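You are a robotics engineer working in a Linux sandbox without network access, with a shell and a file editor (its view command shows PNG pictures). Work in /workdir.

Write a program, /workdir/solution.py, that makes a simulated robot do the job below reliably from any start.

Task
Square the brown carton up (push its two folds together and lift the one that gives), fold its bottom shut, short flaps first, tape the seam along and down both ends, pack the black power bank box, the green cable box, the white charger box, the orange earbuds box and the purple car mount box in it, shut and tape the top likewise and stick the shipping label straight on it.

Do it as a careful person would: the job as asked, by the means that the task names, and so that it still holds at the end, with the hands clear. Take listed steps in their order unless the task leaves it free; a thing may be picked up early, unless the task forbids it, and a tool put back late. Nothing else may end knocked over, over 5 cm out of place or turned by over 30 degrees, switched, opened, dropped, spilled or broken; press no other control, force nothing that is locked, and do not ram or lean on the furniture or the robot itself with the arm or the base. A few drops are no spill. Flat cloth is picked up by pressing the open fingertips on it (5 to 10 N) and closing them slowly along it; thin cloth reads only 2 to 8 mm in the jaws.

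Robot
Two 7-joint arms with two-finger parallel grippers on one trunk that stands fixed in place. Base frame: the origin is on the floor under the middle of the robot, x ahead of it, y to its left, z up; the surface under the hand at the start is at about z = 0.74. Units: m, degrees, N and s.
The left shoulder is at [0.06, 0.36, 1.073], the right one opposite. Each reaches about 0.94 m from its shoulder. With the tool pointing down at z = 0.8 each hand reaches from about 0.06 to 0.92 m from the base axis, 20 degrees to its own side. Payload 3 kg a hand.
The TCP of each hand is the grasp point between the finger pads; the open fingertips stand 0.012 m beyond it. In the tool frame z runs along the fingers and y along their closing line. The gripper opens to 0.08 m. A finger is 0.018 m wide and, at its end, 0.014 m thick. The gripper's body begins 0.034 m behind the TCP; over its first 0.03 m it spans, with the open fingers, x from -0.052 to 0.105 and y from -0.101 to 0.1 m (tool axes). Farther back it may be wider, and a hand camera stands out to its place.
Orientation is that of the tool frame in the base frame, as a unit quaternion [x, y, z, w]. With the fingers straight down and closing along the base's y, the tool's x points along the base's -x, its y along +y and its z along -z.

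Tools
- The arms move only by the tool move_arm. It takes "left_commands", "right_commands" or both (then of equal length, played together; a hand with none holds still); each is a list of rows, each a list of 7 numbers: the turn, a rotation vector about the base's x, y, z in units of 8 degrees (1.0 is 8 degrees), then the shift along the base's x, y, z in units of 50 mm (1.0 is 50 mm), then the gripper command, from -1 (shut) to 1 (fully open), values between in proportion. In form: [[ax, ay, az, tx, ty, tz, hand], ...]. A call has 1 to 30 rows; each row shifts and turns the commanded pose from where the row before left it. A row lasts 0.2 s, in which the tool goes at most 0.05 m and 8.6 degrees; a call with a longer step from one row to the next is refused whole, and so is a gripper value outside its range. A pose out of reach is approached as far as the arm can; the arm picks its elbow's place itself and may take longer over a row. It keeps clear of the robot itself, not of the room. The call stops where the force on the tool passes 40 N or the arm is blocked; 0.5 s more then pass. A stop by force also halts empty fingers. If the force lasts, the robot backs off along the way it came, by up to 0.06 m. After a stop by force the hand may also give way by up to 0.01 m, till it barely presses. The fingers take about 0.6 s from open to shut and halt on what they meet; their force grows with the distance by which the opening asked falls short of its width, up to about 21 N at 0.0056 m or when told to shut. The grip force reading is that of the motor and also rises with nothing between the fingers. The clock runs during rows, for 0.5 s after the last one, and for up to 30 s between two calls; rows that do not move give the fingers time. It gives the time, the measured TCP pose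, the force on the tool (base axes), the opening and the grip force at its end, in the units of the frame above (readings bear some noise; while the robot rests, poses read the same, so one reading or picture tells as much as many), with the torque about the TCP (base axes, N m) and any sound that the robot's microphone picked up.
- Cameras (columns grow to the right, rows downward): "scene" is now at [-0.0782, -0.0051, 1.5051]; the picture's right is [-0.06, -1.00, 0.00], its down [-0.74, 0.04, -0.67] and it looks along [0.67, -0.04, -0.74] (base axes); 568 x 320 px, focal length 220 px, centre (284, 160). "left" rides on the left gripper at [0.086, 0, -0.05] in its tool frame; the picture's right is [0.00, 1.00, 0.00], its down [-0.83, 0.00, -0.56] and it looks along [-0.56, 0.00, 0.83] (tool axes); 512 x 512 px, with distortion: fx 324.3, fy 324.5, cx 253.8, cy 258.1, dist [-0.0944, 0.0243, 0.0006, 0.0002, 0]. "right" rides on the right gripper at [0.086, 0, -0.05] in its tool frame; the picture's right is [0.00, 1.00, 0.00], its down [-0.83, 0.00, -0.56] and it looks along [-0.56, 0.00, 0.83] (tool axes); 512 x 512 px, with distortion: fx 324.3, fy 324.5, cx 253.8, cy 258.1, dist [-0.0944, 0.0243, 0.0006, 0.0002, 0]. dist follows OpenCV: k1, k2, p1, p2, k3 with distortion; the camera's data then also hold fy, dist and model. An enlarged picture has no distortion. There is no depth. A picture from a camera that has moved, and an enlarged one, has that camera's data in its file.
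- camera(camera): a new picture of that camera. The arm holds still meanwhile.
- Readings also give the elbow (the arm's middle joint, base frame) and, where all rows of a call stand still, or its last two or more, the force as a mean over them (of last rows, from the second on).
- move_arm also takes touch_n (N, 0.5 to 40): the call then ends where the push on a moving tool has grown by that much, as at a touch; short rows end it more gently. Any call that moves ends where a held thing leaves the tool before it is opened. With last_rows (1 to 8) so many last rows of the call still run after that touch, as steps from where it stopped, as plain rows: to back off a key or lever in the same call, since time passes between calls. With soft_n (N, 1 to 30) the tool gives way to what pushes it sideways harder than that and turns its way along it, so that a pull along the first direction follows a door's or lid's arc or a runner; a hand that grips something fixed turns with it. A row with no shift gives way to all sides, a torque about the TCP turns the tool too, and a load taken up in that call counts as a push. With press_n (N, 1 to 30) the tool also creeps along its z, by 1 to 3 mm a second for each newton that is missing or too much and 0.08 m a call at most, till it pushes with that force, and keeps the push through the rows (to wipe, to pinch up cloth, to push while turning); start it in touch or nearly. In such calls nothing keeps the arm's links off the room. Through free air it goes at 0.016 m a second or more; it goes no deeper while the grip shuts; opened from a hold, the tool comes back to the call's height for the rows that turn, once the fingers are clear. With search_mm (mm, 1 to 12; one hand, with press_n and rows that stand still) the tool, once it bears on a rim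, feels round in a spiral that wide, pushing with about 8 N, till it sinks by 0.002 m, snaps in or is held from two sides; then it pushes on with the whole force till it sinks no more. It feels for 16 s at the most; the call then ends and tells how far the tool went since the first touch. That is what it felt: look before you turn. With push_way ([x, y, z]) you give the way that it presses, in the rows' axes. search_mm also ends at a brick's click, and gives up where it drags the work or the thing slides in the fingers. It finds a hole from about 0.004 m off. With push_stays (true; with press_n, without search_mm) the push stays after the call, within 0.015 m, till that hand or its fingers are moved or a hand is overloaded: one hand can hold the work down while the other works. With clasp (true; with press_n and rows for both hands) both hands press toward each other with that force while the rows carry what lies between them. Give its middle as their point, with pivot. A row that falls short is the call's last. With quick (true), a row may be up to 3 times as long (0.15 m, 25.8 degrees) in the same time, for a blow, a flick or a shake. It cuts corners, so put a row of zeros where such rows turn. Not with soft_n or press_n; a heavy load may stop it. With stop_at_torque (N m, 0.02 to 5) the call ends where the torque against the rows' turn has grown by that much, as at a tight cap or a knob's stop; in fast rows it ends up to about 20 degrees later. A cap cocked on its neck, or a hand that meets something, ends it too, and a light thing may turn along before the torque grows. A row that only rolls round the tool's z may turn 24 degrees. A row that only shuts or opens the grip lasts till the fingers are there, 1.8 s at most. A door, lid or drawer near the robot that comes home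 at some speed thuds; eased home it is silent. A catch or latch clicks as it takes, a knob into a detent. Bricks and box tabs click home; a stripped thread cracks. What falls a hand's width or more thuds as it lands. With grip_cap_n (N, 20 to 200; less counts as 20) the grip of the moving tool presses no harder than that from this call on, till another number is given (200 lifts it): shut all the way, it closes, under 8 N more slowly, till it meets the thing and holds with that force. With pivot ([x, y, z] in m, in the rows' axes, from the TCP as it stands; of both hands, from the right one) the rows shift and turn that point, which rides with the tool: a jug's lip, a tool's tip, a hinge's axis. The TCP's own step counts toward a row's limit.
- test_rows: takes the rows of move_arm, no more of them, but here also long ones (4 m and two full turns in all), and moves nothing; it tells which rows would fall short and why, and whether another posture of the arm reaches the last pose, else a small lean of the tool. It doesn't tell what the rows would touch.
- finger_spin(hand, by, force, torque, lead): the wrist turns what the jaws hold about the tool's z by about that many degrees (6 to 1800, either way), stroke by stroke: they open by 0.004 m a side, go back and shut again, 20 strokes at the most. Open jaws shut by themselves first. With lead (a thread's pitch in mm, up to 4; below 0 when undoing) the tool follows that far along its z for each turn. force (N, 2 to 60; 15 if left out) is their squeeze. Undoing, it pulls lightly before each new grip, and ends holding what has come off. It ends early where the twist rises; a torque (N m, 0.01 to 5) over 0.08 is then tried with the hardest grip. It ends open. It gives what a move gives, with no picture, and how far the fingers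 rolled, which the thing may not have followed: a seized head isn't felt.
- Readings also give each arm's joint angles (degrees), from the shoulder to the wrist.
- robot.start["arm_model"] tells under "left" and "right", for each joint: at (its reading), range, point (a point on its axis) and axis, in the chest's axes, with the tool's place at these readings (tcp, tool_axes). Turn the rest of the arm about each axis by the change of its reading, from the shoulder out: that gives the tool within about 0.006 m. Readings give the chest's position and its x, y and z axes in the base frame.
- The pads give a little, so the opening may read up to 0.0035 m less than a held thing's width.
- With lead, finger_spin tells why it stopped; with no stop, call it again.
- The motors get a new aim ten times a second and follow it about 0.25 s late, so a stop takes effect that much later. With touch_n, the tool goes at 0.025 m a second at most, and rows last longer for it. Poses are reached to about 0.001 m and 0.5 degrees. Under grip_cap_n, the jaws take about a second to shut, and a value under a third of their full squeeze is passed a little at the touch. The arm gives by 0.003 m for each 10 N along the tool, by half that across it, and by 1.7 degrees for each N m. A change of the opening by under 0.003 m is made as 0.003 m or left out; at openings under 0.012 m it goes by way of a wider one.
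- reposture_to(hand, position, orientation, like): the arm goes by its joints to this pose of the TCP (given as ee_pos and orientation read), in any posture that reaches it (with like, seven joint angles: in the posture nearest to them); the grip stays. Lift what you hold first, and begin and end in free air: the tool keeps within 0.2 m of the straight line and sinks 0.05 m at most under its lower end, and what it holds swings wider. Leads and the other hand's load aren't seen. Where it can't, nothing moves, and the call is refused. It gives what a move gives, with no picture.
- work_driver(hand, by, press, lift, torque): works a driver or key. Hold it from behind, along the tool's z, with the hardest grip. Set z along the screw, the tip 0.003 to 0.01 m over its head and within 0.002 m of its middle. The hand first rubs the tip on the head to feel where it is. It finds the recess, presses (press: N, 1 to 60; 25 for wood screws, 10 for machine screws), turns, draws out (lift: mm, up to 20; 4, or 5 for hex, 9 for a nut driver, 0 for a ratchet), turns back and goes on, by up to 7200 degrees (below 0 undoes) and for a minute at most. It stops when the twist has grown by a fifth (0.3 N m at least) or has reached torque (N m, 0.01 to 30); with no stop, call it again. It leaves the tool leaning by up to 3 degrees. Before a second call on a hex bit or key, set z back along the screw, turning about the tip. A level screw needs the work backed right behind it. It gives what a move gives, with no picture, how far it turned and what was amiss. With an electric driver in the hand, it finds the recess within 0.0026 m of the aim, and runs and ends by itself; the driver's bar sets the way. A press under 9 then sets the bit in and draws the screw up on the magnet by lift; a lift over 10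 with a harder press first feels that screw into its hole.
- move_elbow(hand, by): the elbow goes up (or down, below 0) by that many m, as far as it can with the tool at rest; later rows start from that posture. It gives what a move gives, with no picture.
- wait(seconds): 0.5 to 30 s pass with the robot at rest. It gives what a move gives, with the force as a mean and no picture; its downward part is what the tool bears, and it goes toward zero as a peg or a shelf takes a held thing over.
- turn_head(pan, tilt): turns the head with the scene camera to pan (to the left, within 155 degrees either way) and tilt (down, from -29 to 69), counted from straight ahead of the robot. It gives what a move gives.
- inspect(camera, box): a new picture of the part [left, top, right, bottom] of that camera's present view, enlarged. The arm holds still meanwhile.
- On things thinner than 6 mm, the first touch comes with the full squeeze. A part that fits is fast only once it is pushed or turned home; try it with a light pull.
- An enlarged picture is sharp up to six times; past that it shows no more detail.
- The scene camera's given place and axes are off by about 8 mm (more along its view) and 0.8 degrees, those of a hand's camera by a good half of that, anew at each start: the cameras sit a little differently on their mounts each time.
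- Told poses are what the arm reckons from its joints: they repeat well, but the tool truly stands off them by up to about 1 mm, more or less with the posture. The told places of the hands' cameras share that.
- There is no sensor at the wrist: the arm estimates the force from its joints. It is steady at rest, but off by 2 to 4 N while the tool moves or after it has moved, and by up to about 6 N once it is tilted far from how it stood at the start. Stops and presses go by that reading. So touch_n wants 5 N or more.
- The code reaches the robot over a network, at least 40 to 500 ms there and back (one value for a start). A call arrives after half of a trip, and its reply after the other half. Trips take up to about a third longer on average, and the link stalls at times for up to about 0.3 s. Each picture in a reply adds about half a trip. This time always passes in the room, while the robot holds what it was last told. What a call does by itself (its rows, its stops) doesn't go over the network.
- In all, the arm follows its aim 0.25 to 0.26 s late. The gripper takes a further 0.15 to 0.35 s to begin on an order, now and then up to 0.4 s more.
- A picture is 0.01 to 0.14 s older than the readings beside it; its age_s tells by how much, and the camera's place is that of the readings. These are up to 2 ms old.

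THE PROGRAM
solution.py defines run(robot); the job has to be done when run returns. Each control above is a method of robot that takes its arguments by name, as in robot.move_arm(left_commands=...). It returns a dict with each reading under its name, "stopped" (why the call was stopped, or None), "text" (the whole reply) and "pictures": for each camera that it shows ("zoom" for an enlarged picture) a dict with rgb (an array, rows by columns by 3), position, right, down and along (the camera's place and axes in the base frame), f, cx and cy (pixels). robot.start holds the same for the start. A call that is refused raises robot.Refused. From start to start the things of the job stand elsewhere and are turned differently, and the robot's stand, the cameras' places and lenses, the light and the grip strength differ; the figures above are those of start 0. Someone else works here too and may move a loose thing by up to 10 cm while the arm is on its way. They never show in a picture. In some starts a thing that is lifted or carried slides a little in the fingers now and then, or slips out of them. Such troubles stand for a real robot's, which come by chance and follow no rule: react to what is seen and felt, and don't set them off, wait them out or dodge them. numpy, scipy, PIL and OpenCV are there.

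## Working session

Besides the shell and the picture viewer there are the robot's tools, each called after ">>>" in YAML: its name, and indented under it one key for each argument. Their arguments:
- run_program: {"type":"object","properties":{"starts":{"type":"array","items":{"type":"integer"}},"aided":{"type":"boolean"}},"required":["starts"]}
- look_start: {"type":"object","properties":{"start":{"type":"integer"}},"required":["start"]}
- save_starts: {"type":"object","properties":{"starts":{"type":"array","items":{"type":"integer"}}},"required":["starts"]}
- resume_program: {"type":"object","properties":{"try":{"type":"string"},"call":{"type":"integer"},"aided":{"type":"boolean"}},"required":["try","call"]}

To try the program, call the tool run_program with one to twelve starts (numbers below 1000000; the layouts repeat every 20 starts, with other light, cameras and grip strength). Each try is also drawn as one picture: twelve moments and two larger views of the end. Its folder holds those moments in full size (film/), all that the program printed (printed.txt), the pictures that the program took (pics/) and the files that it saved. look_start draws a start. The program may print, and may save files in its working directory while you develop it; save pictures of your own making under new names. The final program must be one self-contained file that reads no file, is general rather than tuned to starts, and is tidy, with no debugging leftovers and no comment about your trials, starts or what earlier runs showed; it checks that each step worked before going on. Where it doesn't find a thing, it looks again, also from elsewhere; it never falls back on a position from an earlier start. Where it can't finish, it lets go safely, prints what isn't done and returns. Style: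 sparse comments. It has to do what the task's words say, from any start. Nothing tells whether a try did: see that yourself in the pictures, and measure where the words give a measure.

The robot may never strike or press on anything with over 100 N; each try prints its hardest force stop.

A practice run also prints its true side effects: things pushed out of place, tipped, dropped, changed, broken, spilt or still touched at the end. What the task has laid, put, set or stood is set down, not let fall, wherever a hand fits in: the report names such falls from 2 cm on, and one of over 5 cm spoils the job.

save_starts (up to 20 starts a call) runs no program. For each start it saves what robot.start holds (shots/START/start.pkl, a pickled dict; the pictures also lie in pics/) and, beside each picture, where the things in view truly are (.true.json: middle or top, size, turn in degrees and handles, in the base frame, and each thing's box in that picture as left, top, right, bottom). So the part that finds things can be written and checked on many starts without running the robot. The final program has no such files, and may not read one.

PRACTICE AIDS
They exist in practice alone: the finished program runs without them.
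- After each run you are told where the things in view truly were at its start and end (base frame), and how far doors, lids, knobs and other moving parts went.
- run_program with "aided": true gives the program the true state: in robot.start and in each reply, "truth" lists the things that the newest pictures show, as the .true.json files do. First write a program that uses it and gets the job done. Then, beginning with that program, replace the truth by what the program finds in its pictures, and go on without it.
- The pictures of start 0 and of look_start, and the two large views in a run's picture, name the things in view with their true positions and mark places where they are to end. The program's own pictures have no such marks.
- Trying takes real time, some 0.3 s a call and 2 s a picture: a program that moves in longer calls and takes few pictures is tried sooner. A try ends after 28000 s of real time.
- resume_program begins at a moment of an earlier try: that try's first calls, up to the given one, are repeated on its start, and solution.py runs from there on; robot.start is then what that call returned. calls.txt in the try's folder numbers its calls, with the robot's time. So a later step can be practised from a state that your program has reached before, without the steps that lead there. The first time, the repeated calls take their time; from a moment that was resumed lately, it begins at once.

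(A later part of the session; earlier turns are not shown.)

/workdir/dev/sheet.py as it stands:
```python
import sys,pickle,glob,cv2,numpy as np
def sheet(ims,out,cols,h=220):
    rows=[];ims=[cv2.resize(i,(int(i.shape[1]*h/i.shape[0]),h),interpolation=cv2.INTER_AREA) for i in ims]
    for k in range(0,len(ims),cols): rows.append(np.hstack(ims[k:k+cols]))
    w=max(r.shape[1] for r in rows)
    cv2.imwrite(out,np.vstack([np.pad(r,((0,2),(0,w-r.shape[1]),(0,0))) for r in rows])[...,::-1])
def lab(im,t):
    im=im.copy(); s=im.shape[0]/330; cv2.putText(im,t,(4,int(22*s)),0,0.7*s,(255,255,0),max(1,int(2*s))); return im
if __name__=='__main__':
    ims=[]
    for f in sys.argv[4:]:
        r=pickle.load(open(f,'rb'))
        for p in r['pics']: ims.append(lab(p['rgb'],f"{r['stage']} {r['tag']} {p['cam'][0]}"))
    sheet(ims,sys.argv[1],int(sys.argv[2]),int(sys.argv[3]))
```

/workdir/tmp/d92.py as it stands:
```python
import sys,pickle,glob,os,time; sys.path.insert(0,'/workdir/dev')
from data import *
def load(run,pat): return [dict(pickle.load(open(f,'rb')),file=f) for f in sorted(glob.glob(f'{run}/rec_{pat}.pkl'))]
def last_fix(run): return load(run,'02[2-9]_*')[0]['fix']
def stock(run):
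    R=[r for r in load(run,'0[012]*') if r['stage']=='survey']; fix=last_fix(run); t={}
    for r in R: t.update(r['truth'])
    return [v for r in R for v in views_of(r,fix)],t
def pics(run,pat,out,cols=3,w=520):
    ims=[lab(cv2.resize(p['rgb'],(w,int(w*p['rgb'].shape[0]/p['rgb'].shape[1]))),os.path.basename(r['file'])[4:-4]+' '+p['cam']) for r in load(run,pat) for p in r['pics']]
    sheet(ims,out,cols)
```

View /workdir/tmp/t1.png

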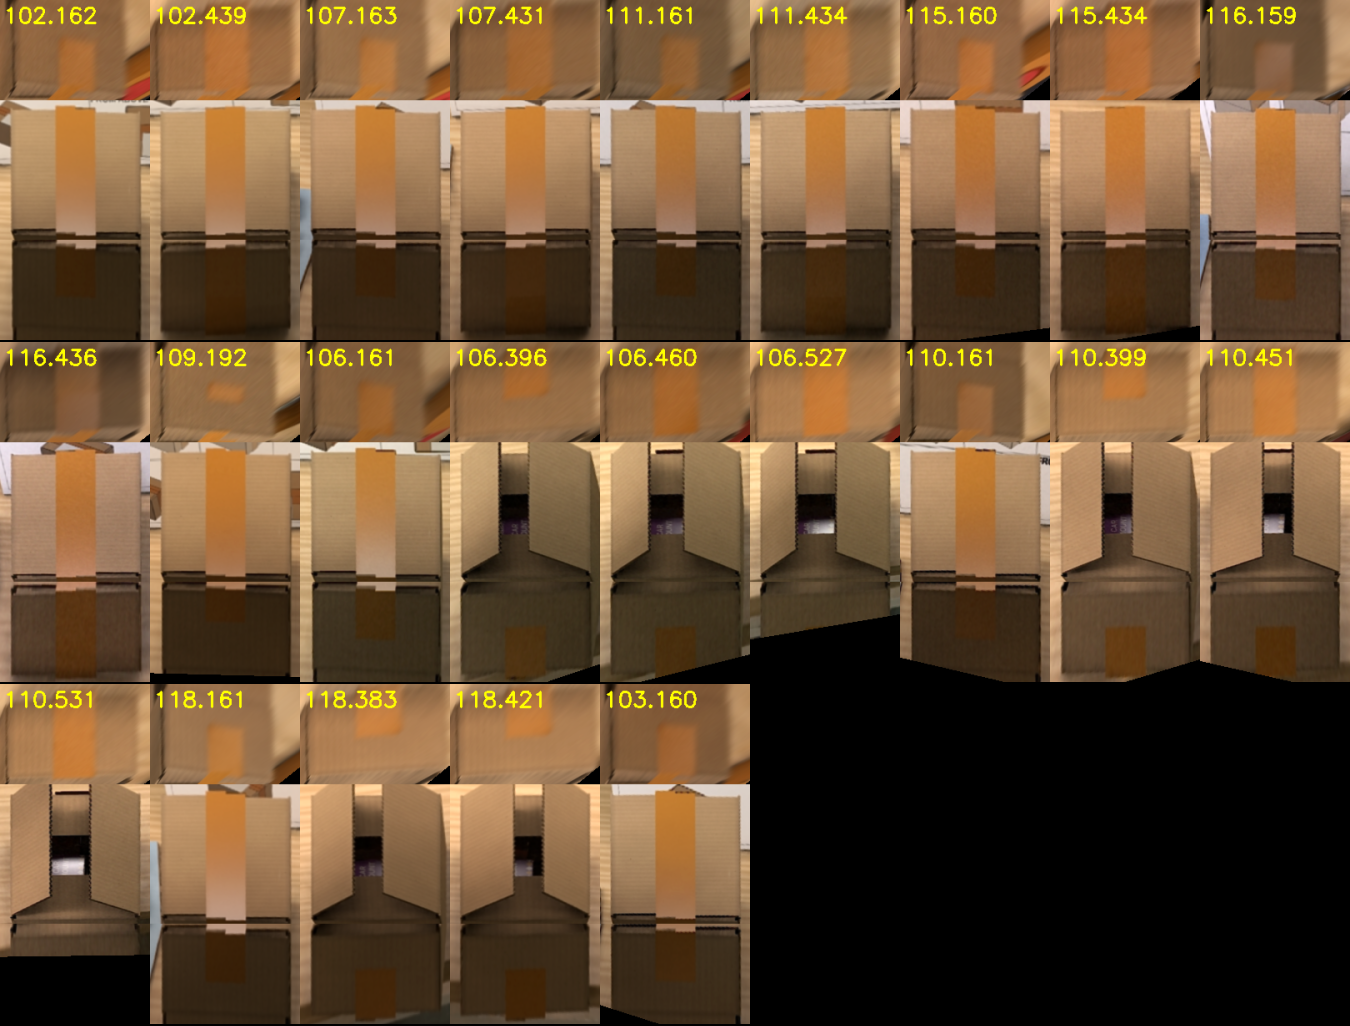

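```bash
cd /workdir; tail -c 1500 runs/092_start103/printed.txt; echo; W=200 dev/lg 092_start103 362 420 | sed -e 's/ q\[[-0-9,]*\]//g' | head -40; echo; W=200 dev/lg 092_start109 92 126 | sed -e 's/ q\[[-0-9,]*\]//g'
```

```text
Trying again: stopped in row 13 (right hand): the held thing left the tool; the commanded pose is now the measured one
Trying again: the tape gun is not in sight
Trying again: the tape gun is not in sight
Trying again: the tape gun is not in sight
Trying again: the tape gun is not in sight
Stopped: the tape gun is not in sight. Not done: taping its top, sticking the label on.

#362 t640 carry:1103 | r [0.644,-0.351,0.965] e[0,-1,0] 0d F[0.8,2.1,-4.7] g22.0 N32.9 
   held [-35.0, -16.5, 2.7] -14.7 true [-35.1, -16.8, 1.2] -14.8
   extra {'stopped': 'stopped in row 13 (right hand): the held thing left the tool; the commanded pose is now the measured one'}
#365 t643 carry:1103 | r [0.742,-0.283,0.962] e[-1,1,0] 0d F[0.2,0.1,3.3] g0.0 N25.7 
   !! take_gun Stuck('stopped in row 13 (right hand): the held thing left the tool; the commanded pose is now the measured one') 
#366 t645 feel:277 | r [0.73,-0.31,0.957] e[0,0,0] 0d F[0.1,0.3,3.9] g0.0 
#368 t653 park:260 | r [0.421,-0.38,1.129] e[1,0,-1] 0d F[-0.6,-2.9,4.0] g0.0 
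#369 repose right [-12, -36, 8, 144, 5, 72, -8] [-12, -36, 8, 144, 5, 72, -8] None
===== take_gun  #369 22:19:35
#370 t656 park:260 | r [0.42,-0.38,1.13] e[0,0,0] 0d F[1.2,0.1,0.4] g0.0 
#371 t659 seize:905 | r [0.567,-0.398,0.848] e[0,-1,0] 0d F[-0.8,-1.4,0.4] g54.4 
   saw tape [0.595,-0.374] 14 s0.49 
#375 t662 find:766 | r [0.567,-0.398,1.0] e[0,0,0] 0d F[-0.3,2.0,0.0] g54.4 
#376 t664 tour:720 | r [0.38,-0.45,1.15] e[0,0,0] 0d F[0.5,0.5,-0.3] g54.4 
#379 t669 tour:720 | r [0.55,-0.301,1.08] e[0,-1,0] 0d F[-1.0,0.8,0.6] g54.4 
#381 t673 tour:720 | r [0.5,-0.3,1.08] e[0,0,0] 0d F[0.7,-0.1,-1.5] g54.4 
#383 t676 tour:720 | r [0.52,-0.3,1.08] e[0,0,0] 0d F[-0.8,-0.4,1.7] g54.4 
   !! take_gun Stuck('the tape gun is not in sight') 
#385 t679 feel:277 | r [0.533,-0.3,1.107] e[0,0,0] 0d F[0.4,-1.6,0.7] g54.4 
#386 t681 park:260 | r [0.42,-0.38,1.13] e[0,0,0] 0d F[0.2,1.4,-0.5] g54.4 
===== take_gun  #386 22:20:51
#387 t683 park:260 | r [0.42,-0.38,1.13] e[0,0,0] 0d F[0.1,0.0,0.0] g54.4 
#388 t686 seize:905 | r [0.567,-0.398,0.849] e[0,0,1] 1d F[-0.3,-1.6,1.0] g54.4 
   saw tape [0.595,-0.374] 14 s0.48 
#392 t688 find:766 | r [0.567,-0.399,1.0] e[1,-1,0] 0d F[0.7,-0.7,-0.2] g54.4 
#393 t691 tour:720 | r [0.38,-0.45,1.15] e[0,-1,0] 0d F[-0.1,-0.4,0.0] g54.4 
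#396 t696 tour:720 | r [0.55,-0.3,1.08] e[0,0,0] 0d F[2.2,1.2,0.0] g54.4 
#398 t700 tour:720 | r [0.5,-0.3,1.08] e[0,0,0] 0d F[-0.6,0.5,-2.2] g54.4 
#400 t704 tour:720 | r [0.52,-0.299,1.08] e[0,1,0] 0d F[-2.0,-1.6,2.0] g54.4 
   !! take_gun Stuck('the tape gun is not in sight') 
#402 t706 feel:277 | r [0.533,-0.299,1.107] e[0,0,-1] 0d F[0.9,0.4,-0.7] g54.4 
#403 t708 park:260 | r [0.42,-0.38,1.13] e[0,0,0] 0d F[1.0,-0.7,-1.6] g54.4 
===== take_gun  #403 22:22:17
#404 t710 park:260 | r [0.42,-0.38,1.13] e[0,0,0] 0d F[0.2,1.2,0.2] g54.4 
#405 t713 seize:905 | r [0.567,-0.398,0.848] e[0,0,0] 0d F[0.7,-0.6,2.6] g54.4 
   saw tape [0.595,-0.374] 14 s0.51 
#409 t716 find:766 | r [0.567,-0.397,1.001] e[1,0,1] 0d F[-0.3,0.1,-0.5] g54.4 
#410 t718 tour:720 | r [0.38,-0.45,1.15] e[1,0,0] 0d F[0.6,1.1,-1.2] g54.4 
#413 t723 tour:720 | r [0.55,-0.299,1.08] e[0,1,0] 0d F[-0.8,-0.5,-0.9] g54.4 
#415 t727 tour:720 | r [0.5,-0.3,1.081] e[0,0,1] 0d F[-0.8,0.8,0.5] g54.4 

#92 t179 fold_longs:1065 | l [0.451,0.152,1.036] e[-1,0,0] 0d F[-2.2,0.6,1.4] g0.0 
   carton [0.512,0.066] -9.9 flaps [0,91,90,89] looks 3 err [-2,1] 0.1 true [1,90,90,90] 
#96 t186 fold_longs:1068 | l [0.444,0.077,0.933] e[0,-1,2] 0d F[0.3,0.8,4.1] g0.0 
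#97 t188 fold_longs:1069 | l [0.444,0.077,0.932] e[0,-1,1] 0d F[0.5,-0.2,4.7] g19.7 
#98 t189 bear:282 | l [0.444,0.077,0.93] e[0,0,0] 0d F[-0.5,-0.4,5.0] g19.5 
#99 t190 bear:288 | l [0.444,0.077,0.93] e[0,-1,2] 0d F[-2.3,1.7,9.6] g19.5 
#100 t193 fold_longs:1072 | r [0.562,-0.117,1.018] e[1,1,0] 0d F[-1.0,0.7,1.2] g0.0 
   carton [0.513,0.068] -10.6 flaps [90,89,86,91] looks 3 err [-2,0] -0.6 true [90,90,90,90] 
===== seal  #103 21:58:13
===== take_gun  #103 21:58:13
#104 t200 park:260 | r [0.42,-0.38,1.13] e[0,0,0] 0d F[1.0,0.9,0.0] g0.0 
#105 repose right [-12, -36, 8, 144, 5, 72, -8] [-12, -36, 8, 144, 5, 72, -8] None
#106 t210 seize:905 | r [0.535,-0.215,0.848] e[-1,-2,0] 0d F[-0.9,0.2,0.9] g55.0 
   saw tape [0.567,-0.194] 5 s0.78 err [-1,0] -0.3 t0 
#109 t211 seize:908 | r [0.535,-0.214,0.82] e[0,0,0] 0d F[-1.2,-0.8,1.1] g55.0 
#110 t214 feel:277 | r [0.536,-0.214,0.771] e[1,0,1] 0d F[0.5,-0.5,0.7] g55.0 
   still tape [0.567,-0.194] 5 s0.78 err [-1,0] -0.3 t0 
#113 t216 seize:910 | r [0.536,-0.213,0.773] e[1,1,3] 1d F[-2.2,-0.5,6.5] g23.1 N29.7 
#114 t219 lift_gun:1112 | r [0.535,-0.213,0.85] e[0,0,0] 0d F[0.4,-1.0,-5.6] g21.8 
#115 t225 carry:1103 | r [0.614,-0.17,0.965] e[-1,0,0] 0d F[-1.3,-0.8,-6.1] g21.8 N29.6 
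   held [-49.5, -16.5, 2.1] 25.6 true [-62.5, -17.1, 2.4] 26.6
#118 t227 take_gun:1128 | r [0.617,-0.165,0.953] e[0,0,1] 0d F[0.7,0.2,0.2] g21.8 
#119 t229 bear:282 | r [0.616,-0.164,0.939] e[0,1,1] 1d F[0.6,-0.3,7.9] g21.8 
#120 t231 take_gun:1131 | r [0.617,-0.164,0.939] e[0,0,1] 0d F[0.0,1.0,4.1] g22.1 N18.1 
#121 t233 take_gun:1132 | r [0.617,-0.164,0.98] e[0,0,-1] 0d F[-0.9,0.1,-0.5] g21.8 N29.8 
   held [-65.6, -16.5, 4.8] -17.1 true [-65.4, -17.0, 2.4] -16.1
#124 t237 carry:1103 | r [0.791,-0.131,0.999] e[0,1,-1] 1d F[-1.9,-0.8,0.2] g21.8 N29.6 
   held [-65.0, -16.5, 4.8] -17.0 true [-64.2, -17.0, 2.2] -17.2
===== tape_far_end  #126 22:00:52
```

```bash
cd /workdir; W=200 dev/lg 092_start110 369 396 | sed -e 's/ q\[[-0-9,]*\]//g'; grep -n "left the tool" runs/092_start*/log.txt | grep extra | cut -c1-120; python3 - <<'EOF'
import pickle,glob
for f in sorted(glob.glob('/workdir/runs/092_start103/rec_*.pkl'))[-8:]:
    r=pickle.load(open(f,'rb')); t=r['truth'].get('red tape gun'); print(f[-22:],t and {k:t[k] for k in ('centre','yaw','tilt','handles')})
EOF
```

```text
#370 t631 tape_far_end:1181 | r [0.686,-0.217,0.905] e[-33,-117,20] 0d F[-1.9,-1.9,-1.6] g22.0 N29.1 
   !! tape_far_end Stuck('stopped in row 5 (right hand): the arm was blocked; the commanded pose is now the measured one') 
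===== stow_gun  #370 22:17:43
   extra {'stopped': 'stopped in row 29 (right hand): the held thing left the tool; the commanded pose is now the measured one'}
#371 t638 carry:1103 | r [0.513,-0.354,0.86] e[11,6,3] 9d F[-1.4,1.0,1.4] g0.0 N21.4 
#372 t639 feel:277 | r [0.515,-0.353,0.89] e[0,0,0] 0d F[-1.3,0.1,1.1] g0.0 
#373 t642 park:260 | r [0.42,-0.38,1.13] e[0,0,0] 0d F[-0.3,1.0,1.6] g0.0 
   saw tape [0.522,-0.421] -57 s0.80 err [-1,-1] 0.5 t0 !! moved 0.083 65
#377 t648 seize:905 | r [0.49,-0.401,0.848] e[0,1,0] 0d F[0.8,0.3,-0.3] g55.2 
   saw tape [0.523,-0.421] -58 s0.75 err [0,-1] 0.3 t0 
#380 t649 seize:908 | r [0.491,-0.402,0.82] e[0,-1,0] 0d F[-0.8,0.2,-2.0] g55.2 
#381 t652 feel:277 | r [0.491,-0.402,0.771] e[0,-1,1] 0d F[-1.5,0.3,0.4] g55.2 
   still tape [0.523,-0.421] -58 s0.75 err [0,-1] 0.3 t0 
#384 t654 seize:910 | r [0.492,-0.402,0.773] e[1,0,3] 1d F[-1.0,1.6,4.3] g23.3 N29.2 
#385 t657 lift_gun:1112 | r [0.491,-0.402,0.85] e[0,-1,0] 0d F[-1.8,0.5,-3.6] g22.0 
#386 t660 carry:1103 | r [0.502,-0.361,0.858] e[-1,-1,1] 0d F[-2.2,0.1,-4.5] g22.0 N29.4 
#387 t661 return_gun:1147 | r [0.502,-0.359,0.817] e[0,1,0] 0d F[0.4,-1.1,1.7] g22.0 
#388 t663 feel:277 | r [0.503,-0.36,0.777] e[0,0,0] 0d F[1.0,-0.7,0.9] g22.0 
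#389 t665 return_gun:1150 | r [0.502,-0.359,0.777] e[-1,1,0] 0d F[0.5,-0.3,5.1] g49.9 
#390 t667 return_gun:1151 | r [0.502,-0.359,0.877] e[0,1,0] 0d F[0.4,-1.1,4.4] g49.9 
   saw tape [0.536,-0.34] 9 s0.76 err [1,-1] 0.3 t0 
#393 t670 park:260 | r [0.42,-0.38,1.13] e[0,0,0] 0d F[-0.4,0.3,0.2] g49.9 
#394 t672 feel:277 | l [0.373,-0.009,0.894] e[0,0,3] 0d F[0.0,0.1,-1.8] g20.0 
#395 t676 park:260 | l [0.421,0.381,1.133] e[1,1,3] 0d F[-0.6,-0.2,-0.9] g20.0 
   carton [0.443,-0.019] -15.9 flaps [53,53,74,87] looks 3 err [2,0] 0.1 true [53,53,None,None] 
runs/092_start103/log.txt:345:   extra {'stopped': 'stopped in row 13 (right hand): the held thing left the tool; the co
runs/092_start110/log.txt:358:   extra {'stopped': 'stopped in row 29 (right hand): the held thing left the tool; the co
runs/092_start110/log.txt:451:   extra {'stopped': 'stopped in row 6 (right hand): the held thing left the tool; the com
rt103/rec_434_tour.pkl None
art103/rec_439_see.pkl None
art103/rec_441_see.pkl None
rt103/rec_444_tour.pkl None
rt103/rec_445_find.pkl None
rt103/rec_447_tour.pkl None
rt103/rec_449_tour.pkl None
rt103/rec_451_tour.pkl None
```

```bash
cd /workdir; python3 dev/sheet.py tmp/s.png 4 330 runs/092_start103/rec_371_see.pkl runs/092_start103/rec_376_tour.pkl runs/092_start103/rec_379_tour.pkl; python3 - <<'EOF'
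import pickle,glob
for f in sorted(glob.glob('/workdir/runs/092_start103/rec_3[67]*.pkl')):
    r=pickle.load(open(f,'rb')); print(f[-22:],{n:t for n,t in r['truth'].items() if 'gun' in n})
EOF
```

```text
c_362_see_held_gun.pkl {'red tape gun': {'name': 'red tape gun', 'centre': [0.647, -0.38, 0.94], 'size': [0.307, 0.125, 0.058], 'yaw': -119.0, 'tilt': 54, 'foot_top_z': [0.792, 1.088], 'handles': [[0.662, -0.318, 1.011]], 'call': 364}}
art103/rec_371_see.pkl {}
art103/rec_373_see.pkl {}
rt103/rec_376_tour.pkl {}
rt103/rec_377_find.pkl {}
rt103/rec_379_tour.pkl {}
```

View /workdir/tmp/s.png

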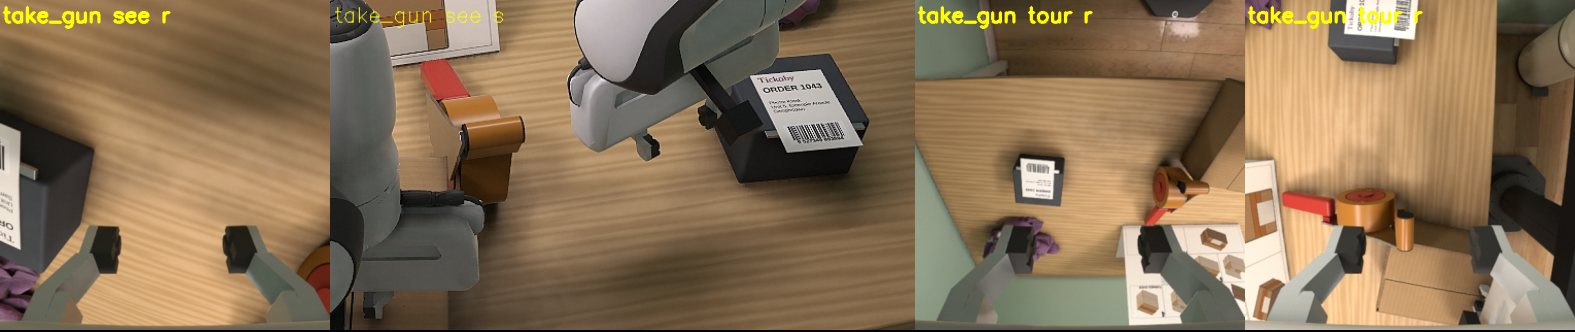

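```bash
cd /workdir; for s in 102 103 106 107 109 110 111 115 116 118 119; do echo "== $s"; awk '/^=====/{st=$2" "$3} /^#[0-9]+/{n=$1} /!!/{print n, st, $0}' runs/092_start$s/log.txt | cut -c1-170 | head -7; done
```

```text
== 102
#275 pack orange    still orange [0.735,0.46] 0 s1.44 err [0,0] 0.2 t0 !! no
== 103
#365 take_gun #350    !! take_gun Stuck('stopped in row 13 (right hand): the held thing left the tool; the commanded pose is now the measured one') 
#383 take_gun #369    !! take_gun Stuck('the tape gun is not in sight') 
#400 take_gun #386    !! take_gun Stuck('the tape gun is not in sight') 
#417 take_gun #403    !! take_gun Stuck('the tape gun is not in sight') 
#434 take_gun #420    !! take_gun Stuck('the tape gun is not in sight') 
#451 take_gun #437    !! take_gun Stuck('the tape gun is not in sight') 
== 106
#327 unsplay #324    !! unsplay Stuck('stopped in row 8 (right hand): the force on the tool passed its limit at 40 N (the readings are from after the stop); the commanded
#379 tape_far_end #378    !! tape_far_end Stuck('stopped in row 7 (right hand): the arm was blocked; the commanded pose is now the measured one') 
#398 stow_gun #379    tape xxx.....x.... !!
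#442 tape_far_end #426    !! tape_far_end Stuck('no tape comes off the gun') 
#444 stow_gun #442    !! reposture_to was refused (it found no way there; nothing moved)
#455 stow_gun #442    carton [0.565,-0.021] -11.7 flaps [47,54,88,88] looks 4 err [2,-1] 0.3 true [None,53,None,None] !! moved 0.048 3
#462 stow_gun #442    tape xxxxxxxxx..xx !!
== 107
== 109
#35 open_blank #21    !! open_blank Stuck('the fingers slid off the folds') 
#194 stow_gun #173    tape xxxxxxxxxxx.. !!
#200 stow_gun #173    carton [0.638,0.068] -1.5 flaps [91,91,91,90] looks 4 err [-2,2] -0.5 true [90,90,90,None] !! moved 0.137 9
#226 take_gun #204    !! take_gun Stuck('row 12 (row 12: the arm is stretched; short by 0.011 m and 2.0 degrees)') 
#246 take_gun #231    !! take_gun Stuck('row 14 (row 14: the arm is stretched; short by 0.026 m and 5.0 degrees)') 
#265 take_gun #251    !! take_gun Stuck('row 14 (row 14: the arm is stretched; short by 0.028 m and 6.0 degrees)') 
#285 take_gun #270    !! take_gun Stuck('row 14 (row 14: the arm is stretched; short by 0.028 m and 6.0 degrees)') 
== 110
#370 tape_far_end #369    !! tape_far_end Stuck('stopped in row 5 (right hand): the arm was blocked; the commanded pose is now the measured one') 
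#373 stow_gun #370    saw tape [0.522,-0.421] -57 s0.80 err [-1,-1] 0.5 t0 !! moved 0.083 65
#401 stow_gun #370    tape xx......x.... !!
#432 tape_far_end #421    !! tape_far_end Stuck('no tape comes off the gun') 
#446 stow_gun #432    carton [0.437,-0.05] -0.1 flaps [53,52,80,87] looks 4 err [2,-1] -0.1 true [None,52,88,88] !! moved 0.031 16
#453 stow_gun #432    tape xxxxxxxxx..xx !!
#457 stow_gun #432    carton [0.429,-0.064] 5.1 flaps [89,92,78,87] looks 4 err [2,0] 0.1 true [53,53,88,88] !! moved 0.038 15
== 111
#223 pack green    still green [0.621,0.411] -2 s1.45 err [1,1] 0.1 t0 !! no
== 115
#300 pack purple    still purple [0.751,0.4] 2 s1.39 err [1,0] -0.1 t0 !! no
== 116
#272 pack orange    saw orange [0.546,0.322] -7 s1.53 err [-2,-1] 0.7 t0 !! moved 0.053 7
== 118
#369 tape_far_end #368    !! tape_far_end Stuck('stopped in row 5 (right hand): the arm was blocked; the commanded pose is now the measured one') 
#385 stow_gun #369    tape xx....xxx.... !!
#406 tape_far_end #405    !! tape_far_end Stuck('stopped in row 5 (right hand): the arm was blocked (hand on something outside); the commanded pose is now the measured on
#416 stow_gun #406    carton [0.562,-0.046] 1.4 flaps [53,53,77,88] looks 4 err [0,1] 0.4 true [None,53,88,None] !! moved 0.030 14
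#423 stow_gun #406    tape xx......x.... !!
#427 stow_gun #406    carton [0.505,0.09] 0.9 flaps [104,82,95,84] looks 4 err [-41,150] -4.1 true [None,53,88,88] !! moved 0.125 11
#448 tape_far_end #447    !! tape_far_end Stuck('stopped in row 8 (left hand): the force on the tool passed its limit at 41 N (the readings are from after the stop); the 
== 119
#123 tape_far_end #109    !! tape_far_end Stuck('no tape comes off the gun') 
#138 stow_gun #123    !! seal Stuck('the carton is not in sight') 
```

```bash
cd /workdir; W=230 dev/lg 092_start106 322 334 | cut -c1-230; W=200 dev/lg 092_start116 141 150; for s in 102 107 111 115 116; do echo $s $(awk '/===== tape_far_end/{p=1} /===== stow_gun/{p=0; printf " || "} p&&/^#/{split($3,a,":"); s=$0; sub(/.*g[0-9.]+( N[0-9.]+)?( q[^ ]+)? */,"",s); gsub(/, /,"+",s); if(s!="") printf "%s:%s ", a[2]%100, s}' runs/092_start$s/log.txt); done
```

```text
#325 t714 unsplay:1368 | l [0.607,0.164,0.955] e[-1,-1,0] 0d F[0.6,1.1,-1.4] g60.1 q[-18,18,40,119,-15,49,-73] | r [0.541,-0.128,0.956] e[0,0,1] 0d F[0.6,-0.8,-0.8] g60.1 q[5,7,21,128,-4,45,-49] 
#326 t715 unsplay:1369 | l [0.605,0.15,0.903] e[0,0,0] 0d F[0.1,0.0,1.2] g60.1 | r [0.545,-0.113,0.903] e[0,0,0] 0d F[-1.2,-1.6,-0.3] g60.1 
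   extra {'stopped': 'stopped in row 8 (right hand): the force on the tool passed its limit at 40 N (the readings are from after the stop); the commanded pose is now the me'}
#327 t718 unsplay:1370 | l [0.595,0.103,0.914] e[3,8,9] 0d F[0.3,0.8,0.5] g60.1 q[-10,24,37,117,-20,46,-63] | r [0.556,-0.066,0.909] e[-1,-7,4] 0d F[0.2,-2.0,-0.7] g60.1 q[10,19,21,121,-9,42,-40] 
   !! unsplay Stuck('stopped in row 8 (right hand): the force on the tool passed its limit at 40 N (the readings are from after the stop); the commanded pose is now the measured one') 
===== step_back  #327 22:19:35
#328 t720 feel:277 | l [0.595,0.103,0.944] e[0,0,0] 0d F[-1.3,0.1,0.8] g60.1 
#329 t722 feel:277 | r [0.556,-0.066,0.939] e[0,0,0] 0d F[-0.6,-0.6,-0.1] g60.1 
#330 t728 park:260 | l [0.42,0.38,1.13] e[0,0,0] 0d F[0.7,-0.8,0.2] g60.1 q[-29,-39,21,144,14,74,-16] | r [0.419,-0.381,1.13] e[-1,-1,0] 0d F[-1.2,0.7,-0.3] g60.1 q[-10,-36,5,144,3,72,-6] 
#331 repose left [-12, -36, 8, 144, 5, 72, -8] [-13, -36, 8, 144, 5, 72, -8] None
   carton [0.574,0.02] -12.9 flaps [-13,-11,69,63] looks 3 err [3,0] 0.1 true [-13,-11,70,None] 
===== unsplay  #334 22:20:02
#141 t274 tape_near_end:1244 | r [0.325,0.073,1.131] e[1,0,1] 1d F[0.6,-1.1,-0.2] g22.9 N37.1 q[-4,-19,43,153,127,87,0] 
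===== stow_gun  #141 22:02:41
#142 t276 feel:277 | r [0.324,0.073,1.147] e[0,0,0] 0d F[-0.2,-0.2,-1.0] g22.9 
#143 t276 return_gun:1144 | r [0.324,0.073,1.146] e[0,0,0] 0d F[-0.2,-0.2,-1.1] g22.9 N37.0 
#144 t278 return_gun:1145 | r [0.422,-0.078,1.176] e[0,1,0] 0d F[-1.3,1.4,0.3] g22.4 
#145 t283 carry:1103 | r [0.434,-0.359,0.854] e[-1,1,0] 0d F[1.9,-1.4,0.5] g21.9 N33.2 q[-39,-2,40,161,-10,20,0] 
#146 t284 return_gun:1147 | r [0.435,-0.36,0.813] e[0,0,-1] 0d F[-0.6,1.8,-0.5] g21.9 
   extra {'stopped': 'stopped in row 4 (right hand): the force on the tool passed its limit at 40 N (the readings are from after the stop); the commanded pose is now the me'}
#147 t287 feel:277 | r [0.435,-0.36,0.774] e[0,0,0] 0d F[-0.9,2.2,-1.5] g21.9 q[-32,18,22,154,-59,14,37] 
#148 t290 return_gun:1150 | r [0.434,-0.36,0.775] e[0,0,0] 0d F[-0.3,2.5,2.7] g49.9 
#149 t291 return_gun:1151 | r [0.436,-0.359,0.873] e[1,1,-1] 0d F[-0.5,0.1,1.6] g49.9 q[-40,-7,43,161,0,23,-8] 
   saw tape [0.47,-0.336] 12 s0.78 err [-2,1] 0.0 t0 
102 89:rip 92:rip+rip 98:rip 98:rip+rip 31:rip 32:rip+rip+rip 34:rip 35:rip 40:rip 42:snap || 84:rip 89:snap+rip 92:rip+rip 98:rip+rip 31:rip 32:rip+rip+rip+rip 33:rip 34:rip 35:rip 40:rip+snap+rip 42:snap ||
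107 89:rip 92:rip 98:rip 98:rip+rip 31:rip 32:rip+rip+rip 33:rip 35:rip 40:rip 42:snap || 84:rip 89:snap+rip 92:rip+rip 98:rip+rip 31:rip 32:rip+rip+rip 33:rip 35:rip 40:rip+snap+rip 42:snap ||
111 89:rip 92:rip+rip 97:rip 98:rip 98:rip+rip 31:rip 32:rip+rip+rip 35:rip 40:rip 42:snap || 84:rip 89:snap+rip 92:rip 98:rip 98:rip+rip 31:rip 32:rip+rip+rip 33:rip 35:rip 40:rip+snap+rip 42:snap ||
115 89:rip 92:rip+rip 98:rip 98:rip+rip 31:rip 32:rip+rip+rip 34:rip 35:rip 40:rip 42:snap || 84:rip 89:snap+rip 92:rip+rip 98:rip+rip 31:rip 32:rip+rip+rip 33:rip 35:rip+rip 40:snap+rip 42:snap ||
116 89:rip 92:rip 97:rip 98:rip+rip 32:rip+rip+rip 33:rip 34:rip 35:rip 40:rip 42:snap || 84:rip 89:snap+rip 92:rip 97:rip 98:rip 98:rip+rip 31:rip 32:rip+rip+rip 33:rip 34:rip 35:rip 40:rip+snap+rip 42:snap ||
```

```bash
cd /workdir; python3 - <<'EOF'
import pickle,glob
for f in ('rec_029_see.pkl','rec_041_see_tube.pkl'):
    r=pickle.load(open('/workdir/runs/092_start106/'+f,'rb'))
    for n,t in r['truth'].items():
        if 'carton' in n: print(n,{k:v for k,v in t.items() if k not in('name','box','call')})
    print()
EOF
grep -h "open_blank\|folds" runs/090_start*/log.txt | head -3; ls runs | grep -c .; cat tmp/mock.py; cat dev/build.py
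```

```text
brown carton {'centre': [0.61, 0.148, 0.742], 'size': [0.22, 0.101, 0.004], 'yaw': -89.0, 'tilt': 0, 'foot_top_z': [0.74, 0.743]}
brown carton inside {'top': [0.565, 0.148, 0.818], 'size': [0.208, 0.138], 'yaw': -89.0}
brown carton back bottom flap {'centre': [0.522, -0.003, 0.751], 'handles': [[0.493, -0.039, 0.751]], 'moves': 'turns', 'axis': [0.01, -1.0, 0.0], 'pivot': [0.56, -0.002, 0.751], 'now': 0.0, 'shut_open': [90.0, 0.0]}
brown carton back wall {'centre': [0.611, -0.002, 0.751], 'moves': 'turns', 'axis': [-1.0, -0.01, 0.0], 'pivot': [0.612, -0.112, 0.749], 'now': 178.0, 'shut_open': [90.0, 0.0]}
brown carton left bottom flap {'centre': [0.524, 0.182, 0.748], 'handles': [[0.495, 0.158, 0.749]], 'moves': 'turns', 'axis': [0.01, -1.0, 0.03], 'pivot': [0.562, 0.183, 0.748], 'now': 0.0, 'shut_open': [90.0, 0.0]}
brown carton left wall {'centre': [0.609, 0.183, 0.748], 'moves': 'turns', 'axis': [-1.0, -0.01, 0.0], 'pivot': [0.61, 0.108, 0.749], 'now': 2.0, 'shut_open': [90.0, 0.0]}
brown carton left top flap {'centre': [0.694, 0.184, 0.748], 'handles': [[0.724, 0.184, 0.748]], 'moves': 'turns', 'axis': [-0.01, 1.0, -0.03], 'pivot': [0.656, 0.184, 0.748], 'now': 0.0, 'shut_open': [90.0, 0.0]}
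brown carton right bottom flap {'centre': [0.526, -0.038, 0.744], 'handles': [[0.496, -0.014, 0.744]], 'moves': 'turns', 'axis': [-0.01, 1.0, -0.03], 'pivot': [0.565, -0.037, 0.744], 'now': 0.0, 'shut_open': [90.0, 0.0]}
brown carton right wall {'centre': [0.611, -0.037, 0.744], 'moves': 'turns', 'axis': [-1.0, -0.01, 0.0], 'pivot': [0.611, 0.038, 0.743], 'now': 2.0, 'shut_open': [90.0, 0.0]}
brown carton right top flap {'centre': [0.696, -0.036, 0.744], 'handles': [[0.726, -0.036, 0.744]], 'moves': 'turns', 'axis': [0.01, -1.0, 0.03], 'pivot': [0.658, -0.037, 0.744], 'now': 0.0, 'shut_open': [90.0, 0.0]}

brown carton {'centre': [0.61, 0.196, 0.846], 'size': [0.22, 0.101, 0.004], 'yaw': -89.0, 'tilt': 69, 'foot_top_z': [0.742, 0.949]}
brown carton inside {'top': [0.566, 0.124, 0.873], 'size': [0.208, 0.138], 'yaw': -89.0}
brown carton back bottom flap {'centre': [0.523, 0.042, 0.847], 'handles': [[0.493, 0.029, 0.814]], 'moves': 'turns', 'axis': [0.0, -0.36, -0.93], 'pivot': [0.561, 0.042, 0.847], 'now': 0.0, 'shut_open': [90.0, 0.0]}
brown carton back wall {'centre': [0.611, 0.043, 0.847], 'moves': 'turns', 'axis': [-1.0, -0.01, 0.0], 'pivot': [0.612, 0.005, 0.744], 'now': 110.8, 'shut_open': [90.0, 0.0]}
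brown carton left bottom flap {'centre': [0.525, 0.157, 0.951], 'handles': [[0.496, 0.133, 0.951]], 'moves': 'turns', 'axis': [0.01, -1.0, 0.0], 'pivot': [0.563, 0.158, 0.951], 'now': 0.0, 'shut_open': [90.0, 0.0]}
brown carton left wall {'centre': [0.61, 0.158, 0.951], 'moves': 'turns', 'axis': [-1.0, -0.01, 0.0], 'pivot': [0.611, 0.083, 0.949], 'now': 69.2, 'shut_open': [90.0, 0.0]}
brown carton back top flap {'centre': [0.7, 0.044, 0.847], 'handles': [[0.73, 0.044, 0.847]], 'moves': 'turns', 'axis': [0.0, 0.36, 0.93], 'pivot': [0.662, 0.043, 0.847], 'now': 0.0, 'shut_open': [90.0, 0.0]}
brown carton front bottom flap {'centre': [0.521, 0.195, 0.846], 'handles': [[0.491, 0.207, 0.879]], 'moves': 'turns', 'axis': [0.0, 0.36, 0.93], 'pivot': [0.559, 0.195, 0.846], 'now': 0.1, 'shut_open': [90.0, 0.0]}
brown carton left top flap {'centre': [0.695, 0.159, 0.951], 'handles': [[0.725, 0.16, 0.951]], 'moves': 'turns', 'axis': [-0.01, 1.0, 0.0], 'pivot': [0.657, 0.159, 0.951], 'now': 0.0, 'shut_open': [90.0, 0.0]}
brown carton right wall {'centre': [0.611, 0.08, 0.742], 'moves': 'turns', 'axis': [-1.0, -0.01, 0.0], 'pivot': [0.61, 0.155, 0.743], 'now': 69.2, 'shut_open': [90.0, 0.0]}

===== 2 open_blank 19:41:21
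#33 t53 open_blank:55 | l [0.452,0.173,0.765] e[0,0,0] 0d F[0.2,0.6,1.2] g40.1 q[33,22,-5,147,11,11,-72] | r [0.458,-0.228,0.767] e[-1,0,0] 0d F[1.4,-1.8,3.2] g40.1 q[34,21,-13,149,-3,12,-67] 
#34 t55 open_blank:56 | l [0.452,0.167,0.754] e[0,3,0] 0d F[0.7,8.4,-1.0] g40.1 | r [0.459,-0.221,0.755] e[1,-3,0] 0d F[0.2,-8.3,0.1] g40.1 
140
import sys,pickle,random,os; sys.path.insert(0,'/workdir'); os.chdir('/tmp')
import solution as S
from solution import *
s0=pickle.load(open('/workdir/shots/0/start.pkl','rb'))
P=float(sys.argv[1])
class R:
    class Refused(Exception): pass
    def __init__(s):
        s.start=s0; s.now={k:v for k,v in s0.items() if k not in('pictures','text')}; s.n=0; s.rows=0
        s.arms={h:Arm(s0['arm_model'][h],pose(s0['chest position'],np.array(s0['chest axes']).T)) for h in HANDS}
    def put(s,h,T,seed=None):
        s.now[h+'_ee_pos']=T[:3,3].tolist(); s.now[h+'_orientation']=Rotation.from_matrix(T[:3,:3]).as_quat().tolist()
        q,m=s.arms[h].solve(T,s.now[h+'_joint angles'] if seed is None else seed); s.now[h+'_joint angles']=q.tolist()
        if m>.004 and not P: print('unreach',h,T[:3,3].round(3),round(m,3),[f.name for f in __import__('traceback').extract_stack()][-7:-3])
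    def move_arm(s,**k):
        s.n+=1; s.now=dict(s.now,stopped=None,heard='rip' if random.random()>P*10 else None)
        assert len({len(k[h+'_commands']) for h in HANDS if h+'_commands' in k})==1
        for h in HANDS:
            T=pose(s.now[h+'_ee_pos'],Rotation.from_quat(s.now[h+'_orientation']).as_matrix())
            for i,r in enumerate(k.get(h+'_commands',[])):
                assert norm(r[3:6])<=1.0001 and norm(r[:3])<=1.075 and abs(r[6])<=1,r
                T=pose(T[:3,3]+np.array(r[3:6])*.05,Rotation.from_rotvec(np.array(r[:3])*8,degrees=True).as_matrix()@T[:3,:3]); s.now[h+'_finger_gap']=(r[6]+1)*.04
                if i%5==4: s.put(h,T)
            if h+'_commands' in k: s.put(h,T)
        if random.random()<P: s.now['stopped']='mock'
        return s.now
    def reposture_to(s,hand,position,orientation,like):
        s.now=dict(s.now); s.put(hand,pose(position,Rotation.from_quat(orientation).as_matrix()),like); return s.now
class M(S.Job):
    def look(s,*a,**k): return []
    def take_stock(s,v):
        s.edge=e=float(os.environ.get('E',.38)); d=float(os.environ.get('D',.05)); s.bound=.19+d; s.lane=np.clip(0,s.bound-.27,s.bound-.21)
        s.mat.place=flat(e+.205,.305+d,.748,0); s.blank.place=flat(e+.16,.04+d,.74,5); s.gun.place=flat(e+.2,-.33+d,.769,8); s.label.place=flat(e+.2,-.5+d,.815,0)
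        for b,(x,y) in zip(s.boxes,((.11,.25),(.2,.36),(.23,.25),(.31,.36),(.33,.25))): b.place=flat(e+x,y+d,.748+b.size[2],random.choice((0,180)))
    def see(s,t,*a,**k):
        if random.random()<P*3: raise Stuck('unseen')
        return t.place
    def find(s,t,h): return s.see(t)
    def is_still_there(s,*a): return random.random()>P*10
    def see_tube(s,T): return T
    def see_carton(s,*e,**k): s.flaps=list(np.r_[e,s.flaps[len(e):]]); return []
    def see_held_gun(s): s.droop=5 if random.random()<.3 else -9
    def sees_inside(s,*a): return random.random()>P*10
    def see_tape(s):
        s.go(s.K @ pose([0.095, 0.12, 0.08], aim(-Z, X + 0.7 * Y)), over=s.K[2, 3] + 0.16); s.park('left')
        return [random.random()>P*30]*9,[random.random()>P*10]*4
    def see_held_label(s,S): return pose()
    def see_stuck_label(s,S): pass
    def holds(s,h,w): return s.opening[h]==0 and random.random()>P*5
    def bear(s,h,T,*a): s.one(h,T)
    def squeeze(s,a): return 9
S.Job=M
for seed in range(int(sys.argv[2])):
    random.seed(seed); r=R(); S.run(r); print(seed,r.n)
import sys
parts=[open(f'/workdir/dev/{p}.py').read() for p in ('p1_core','p2_vision','p3_job')]
strip=lambda s:s.split('\n',2)[2]
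p2,p3=strip(parts[1]),strip(parts[2])
c2,r2=p2.split('\n\n\n',1); c3,r3=p3.split('\n\n\n',1)
head,r1=parts[0].split('\n\n\n',1)
s=head+'\n\n'+c2+'\n'+c3+'\n\n\n'+r1+'\n\n'+r2+'\n\n'+r3
if 'dev' in sys.argv: s+=open('/workdir/dev/p4_dev.py').read()
open('/workdir/solution.py','w').write(s); compile(s,'s','exec'); print(len(s.split('\n')),'lines')
```

```bash
cd /workdir
for r in runs/09[012]_start*; do n=$(grep -c "extra.*left the tool" $r/log.txt); if [ $n -gt 0 ]; then echo "== $r"; grep -B3 -A2 "extra.*left the tool" $r/log.txt | grep -v extra | sed -e 's/ q\[[-0-9,]*\]//g'| cut -c1-140; fi; done | head -70
```

```text
== runs/090_start27
#91 t146 take_gun:181 | r [0.609,-0.322,0.776] e[1,0,1] 0d F[-0.6,0.7,5.5] g24.0 
#92 t148 take_gun:182 | r [0.608,-0.322,0.875] e[0,0,0] 1d F[-1.3,1.7,-4.4] g22.0 
#93 t150 take_gun:185 | r [0.608,-0.322,1.014] e[0,0,-1] 0d F[0.2,0.6,-3.5] g22.0 
#94 t154 take_gun:191 | r [0.632,-0.295,0.997] e[-13,-15,10] 51d F[-0.2,0.0,1.2] g12.4 

== runs/090_start43
   gun [0.598, -0.35, 0.769] 13.0 0
#315 t526 take_gun:180 | r [0.57,-0.374,0.776] e[0,0,1] 0d F[1.8,0.5,0.4] g54.7 
#316 t529 take_gun:181 | r [0.569,-0.374,0.776] e[0,0,1] 0d F[0.6,-0.4,3.0] g24.5 
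#317 t532 take_gun:182 | r [0.57,-0.374,0.875] e[1,0,0] 0d F[0.2,-0.4,0.1] g0.0 

== runs/090_start44
#316 t542 take_gun:181 | r [0.652,-0.237,0.776] e[0,0,1] 1d F[-0.2,0.7,3.7] g24.2 
#317 t545 take_gun:182 | r [0.652,-0.238,0.875] e[0,-1,0] 0d F[-0.9,0.9,-4.8] g21.8 
#318 t546 take_gun:185 | r [0.652,-0.237,1.015] e[0,0,0] 0d F[0.1,0.6,-4.1] g21.8 
   !! #319 heard thud
#319 t551 take_gun:191 | r [0.648,-0.205,0.993] e[3,-12,6] 39d F[-0.3,3.4,-0.5] g0.0 thud
== runs/091_start43
#13 t16 cycle:29 | r [0.564,-0.373,0.769] e[0,0,0] 0d F[-0.7,-1.7,1.0] g50.3 
#14 t19 cycle:30 | r [0.564,-0.373,0.769] e[0,0,0] 0d F[-1.5,-1.0,2.6] g21.9 
   force 28.0
#15 t20 cycle:32 | r [0.564,-0.373,0.819] e[0,0,0] 0d F[-1.5,-1.8,-0.9] g0.0 
#16 t21 run:77 | r [0.564,-0.373,0.819] e[0,0,0] 0d F[-1.5,-2.0,-1.1] g55.3 
== runs/092_start103
#361 t634 lift_gun:1112 | r [0.567,-0.398,0.85] e[0,0,0] 0d F[0.0,0.6,-4.9] g22.0 
#362 t640 carry:1103 | r [0.644,-0.351,0.965] e[0,-1,0] 0d F[0.8,2.1,-4.7] g22.0 N32.9 
   held [-35.0, -16.5, 2.7] -14.7 true [-35.1, -16.8, 1.2] -14.8
#365 t643 carry:1103 | r [0.742,-0.283,0.962] e[-1,1,0] 0d F[0.2,0.1,3.3] g0.0 N25.7 
   !! take_gun Stuck('stopped in row 13 (right hand): the held thing left the tool; the commanded pose is now the measured one') 
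== runs/092_start110
#370 t631 tape_far_end:1181 | r [0.686,-0.217,0.905] e[-33,-117,20] 0d F[-1.9,-1.9,-1.6] g22.0 N29.1 
   !! tape_far_end Stuck('stopped in row 5 (right hand): the arm was blocked; the commanded pose is now the measured one') 
===== stow_gun  #370 22:17:43
#371 t638 carry:1103 | r [0.513,-0.354,0.86] e[11,6,3] 9d F[-1.4,1.0,1.4] g0.0 N21.4 
#372 t639 feel:277 | r [0.515,-0.353,0.89] e[0,0,0] 0d F[-1.3,0.1,1.1] g0.0 
--
#467 t809 feel:277 | r [0.507,-0.371,0.77] e[0,0,0] 0d F[-0.2,-0.5,1.0] g55.0 
   still tape [0.537,-0.348] 10 s0.74 err [1,-1] 0.2 t0 
#470 t811 seize:910 | r [0.507,-0.37,0.772] e[0,0,2] 1d F[-1.9,0.7,5.7] g23.8 N28.8 
#471 t812 lift_gun:1112 | r [0.507,-0.37,0.834] e[0,0,-16] 2d F[-0.8,-0.1,-0.1] g0.0 
   !! take_gun Stuck('stopped in row 6 (right hand): the held thing left the tool; the commanded pose is now the measured one') 
```

```bash
cd /workdir; python3 - <<'EOF'
import sys; sys.path.insert(0,'tmp')
from d92 import *
ims=[]
for run,pat in (('092_start103','362_*'),('092_start103','376_*'),('092_start103','379_*'),('092_start103','381_*'),('092_start103','373_*'),('092_start102','374_*'),('092_start102','376_*')):
    for r in load('/workdir/runs/'+run,pat):
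        for p in r['pics']: ims.append(lab(p['rgb'],pat+p['cam']))
sheet(ims,'/workdir/tmp/s.png',4,330)
EOF
```

```text
(no output)
```

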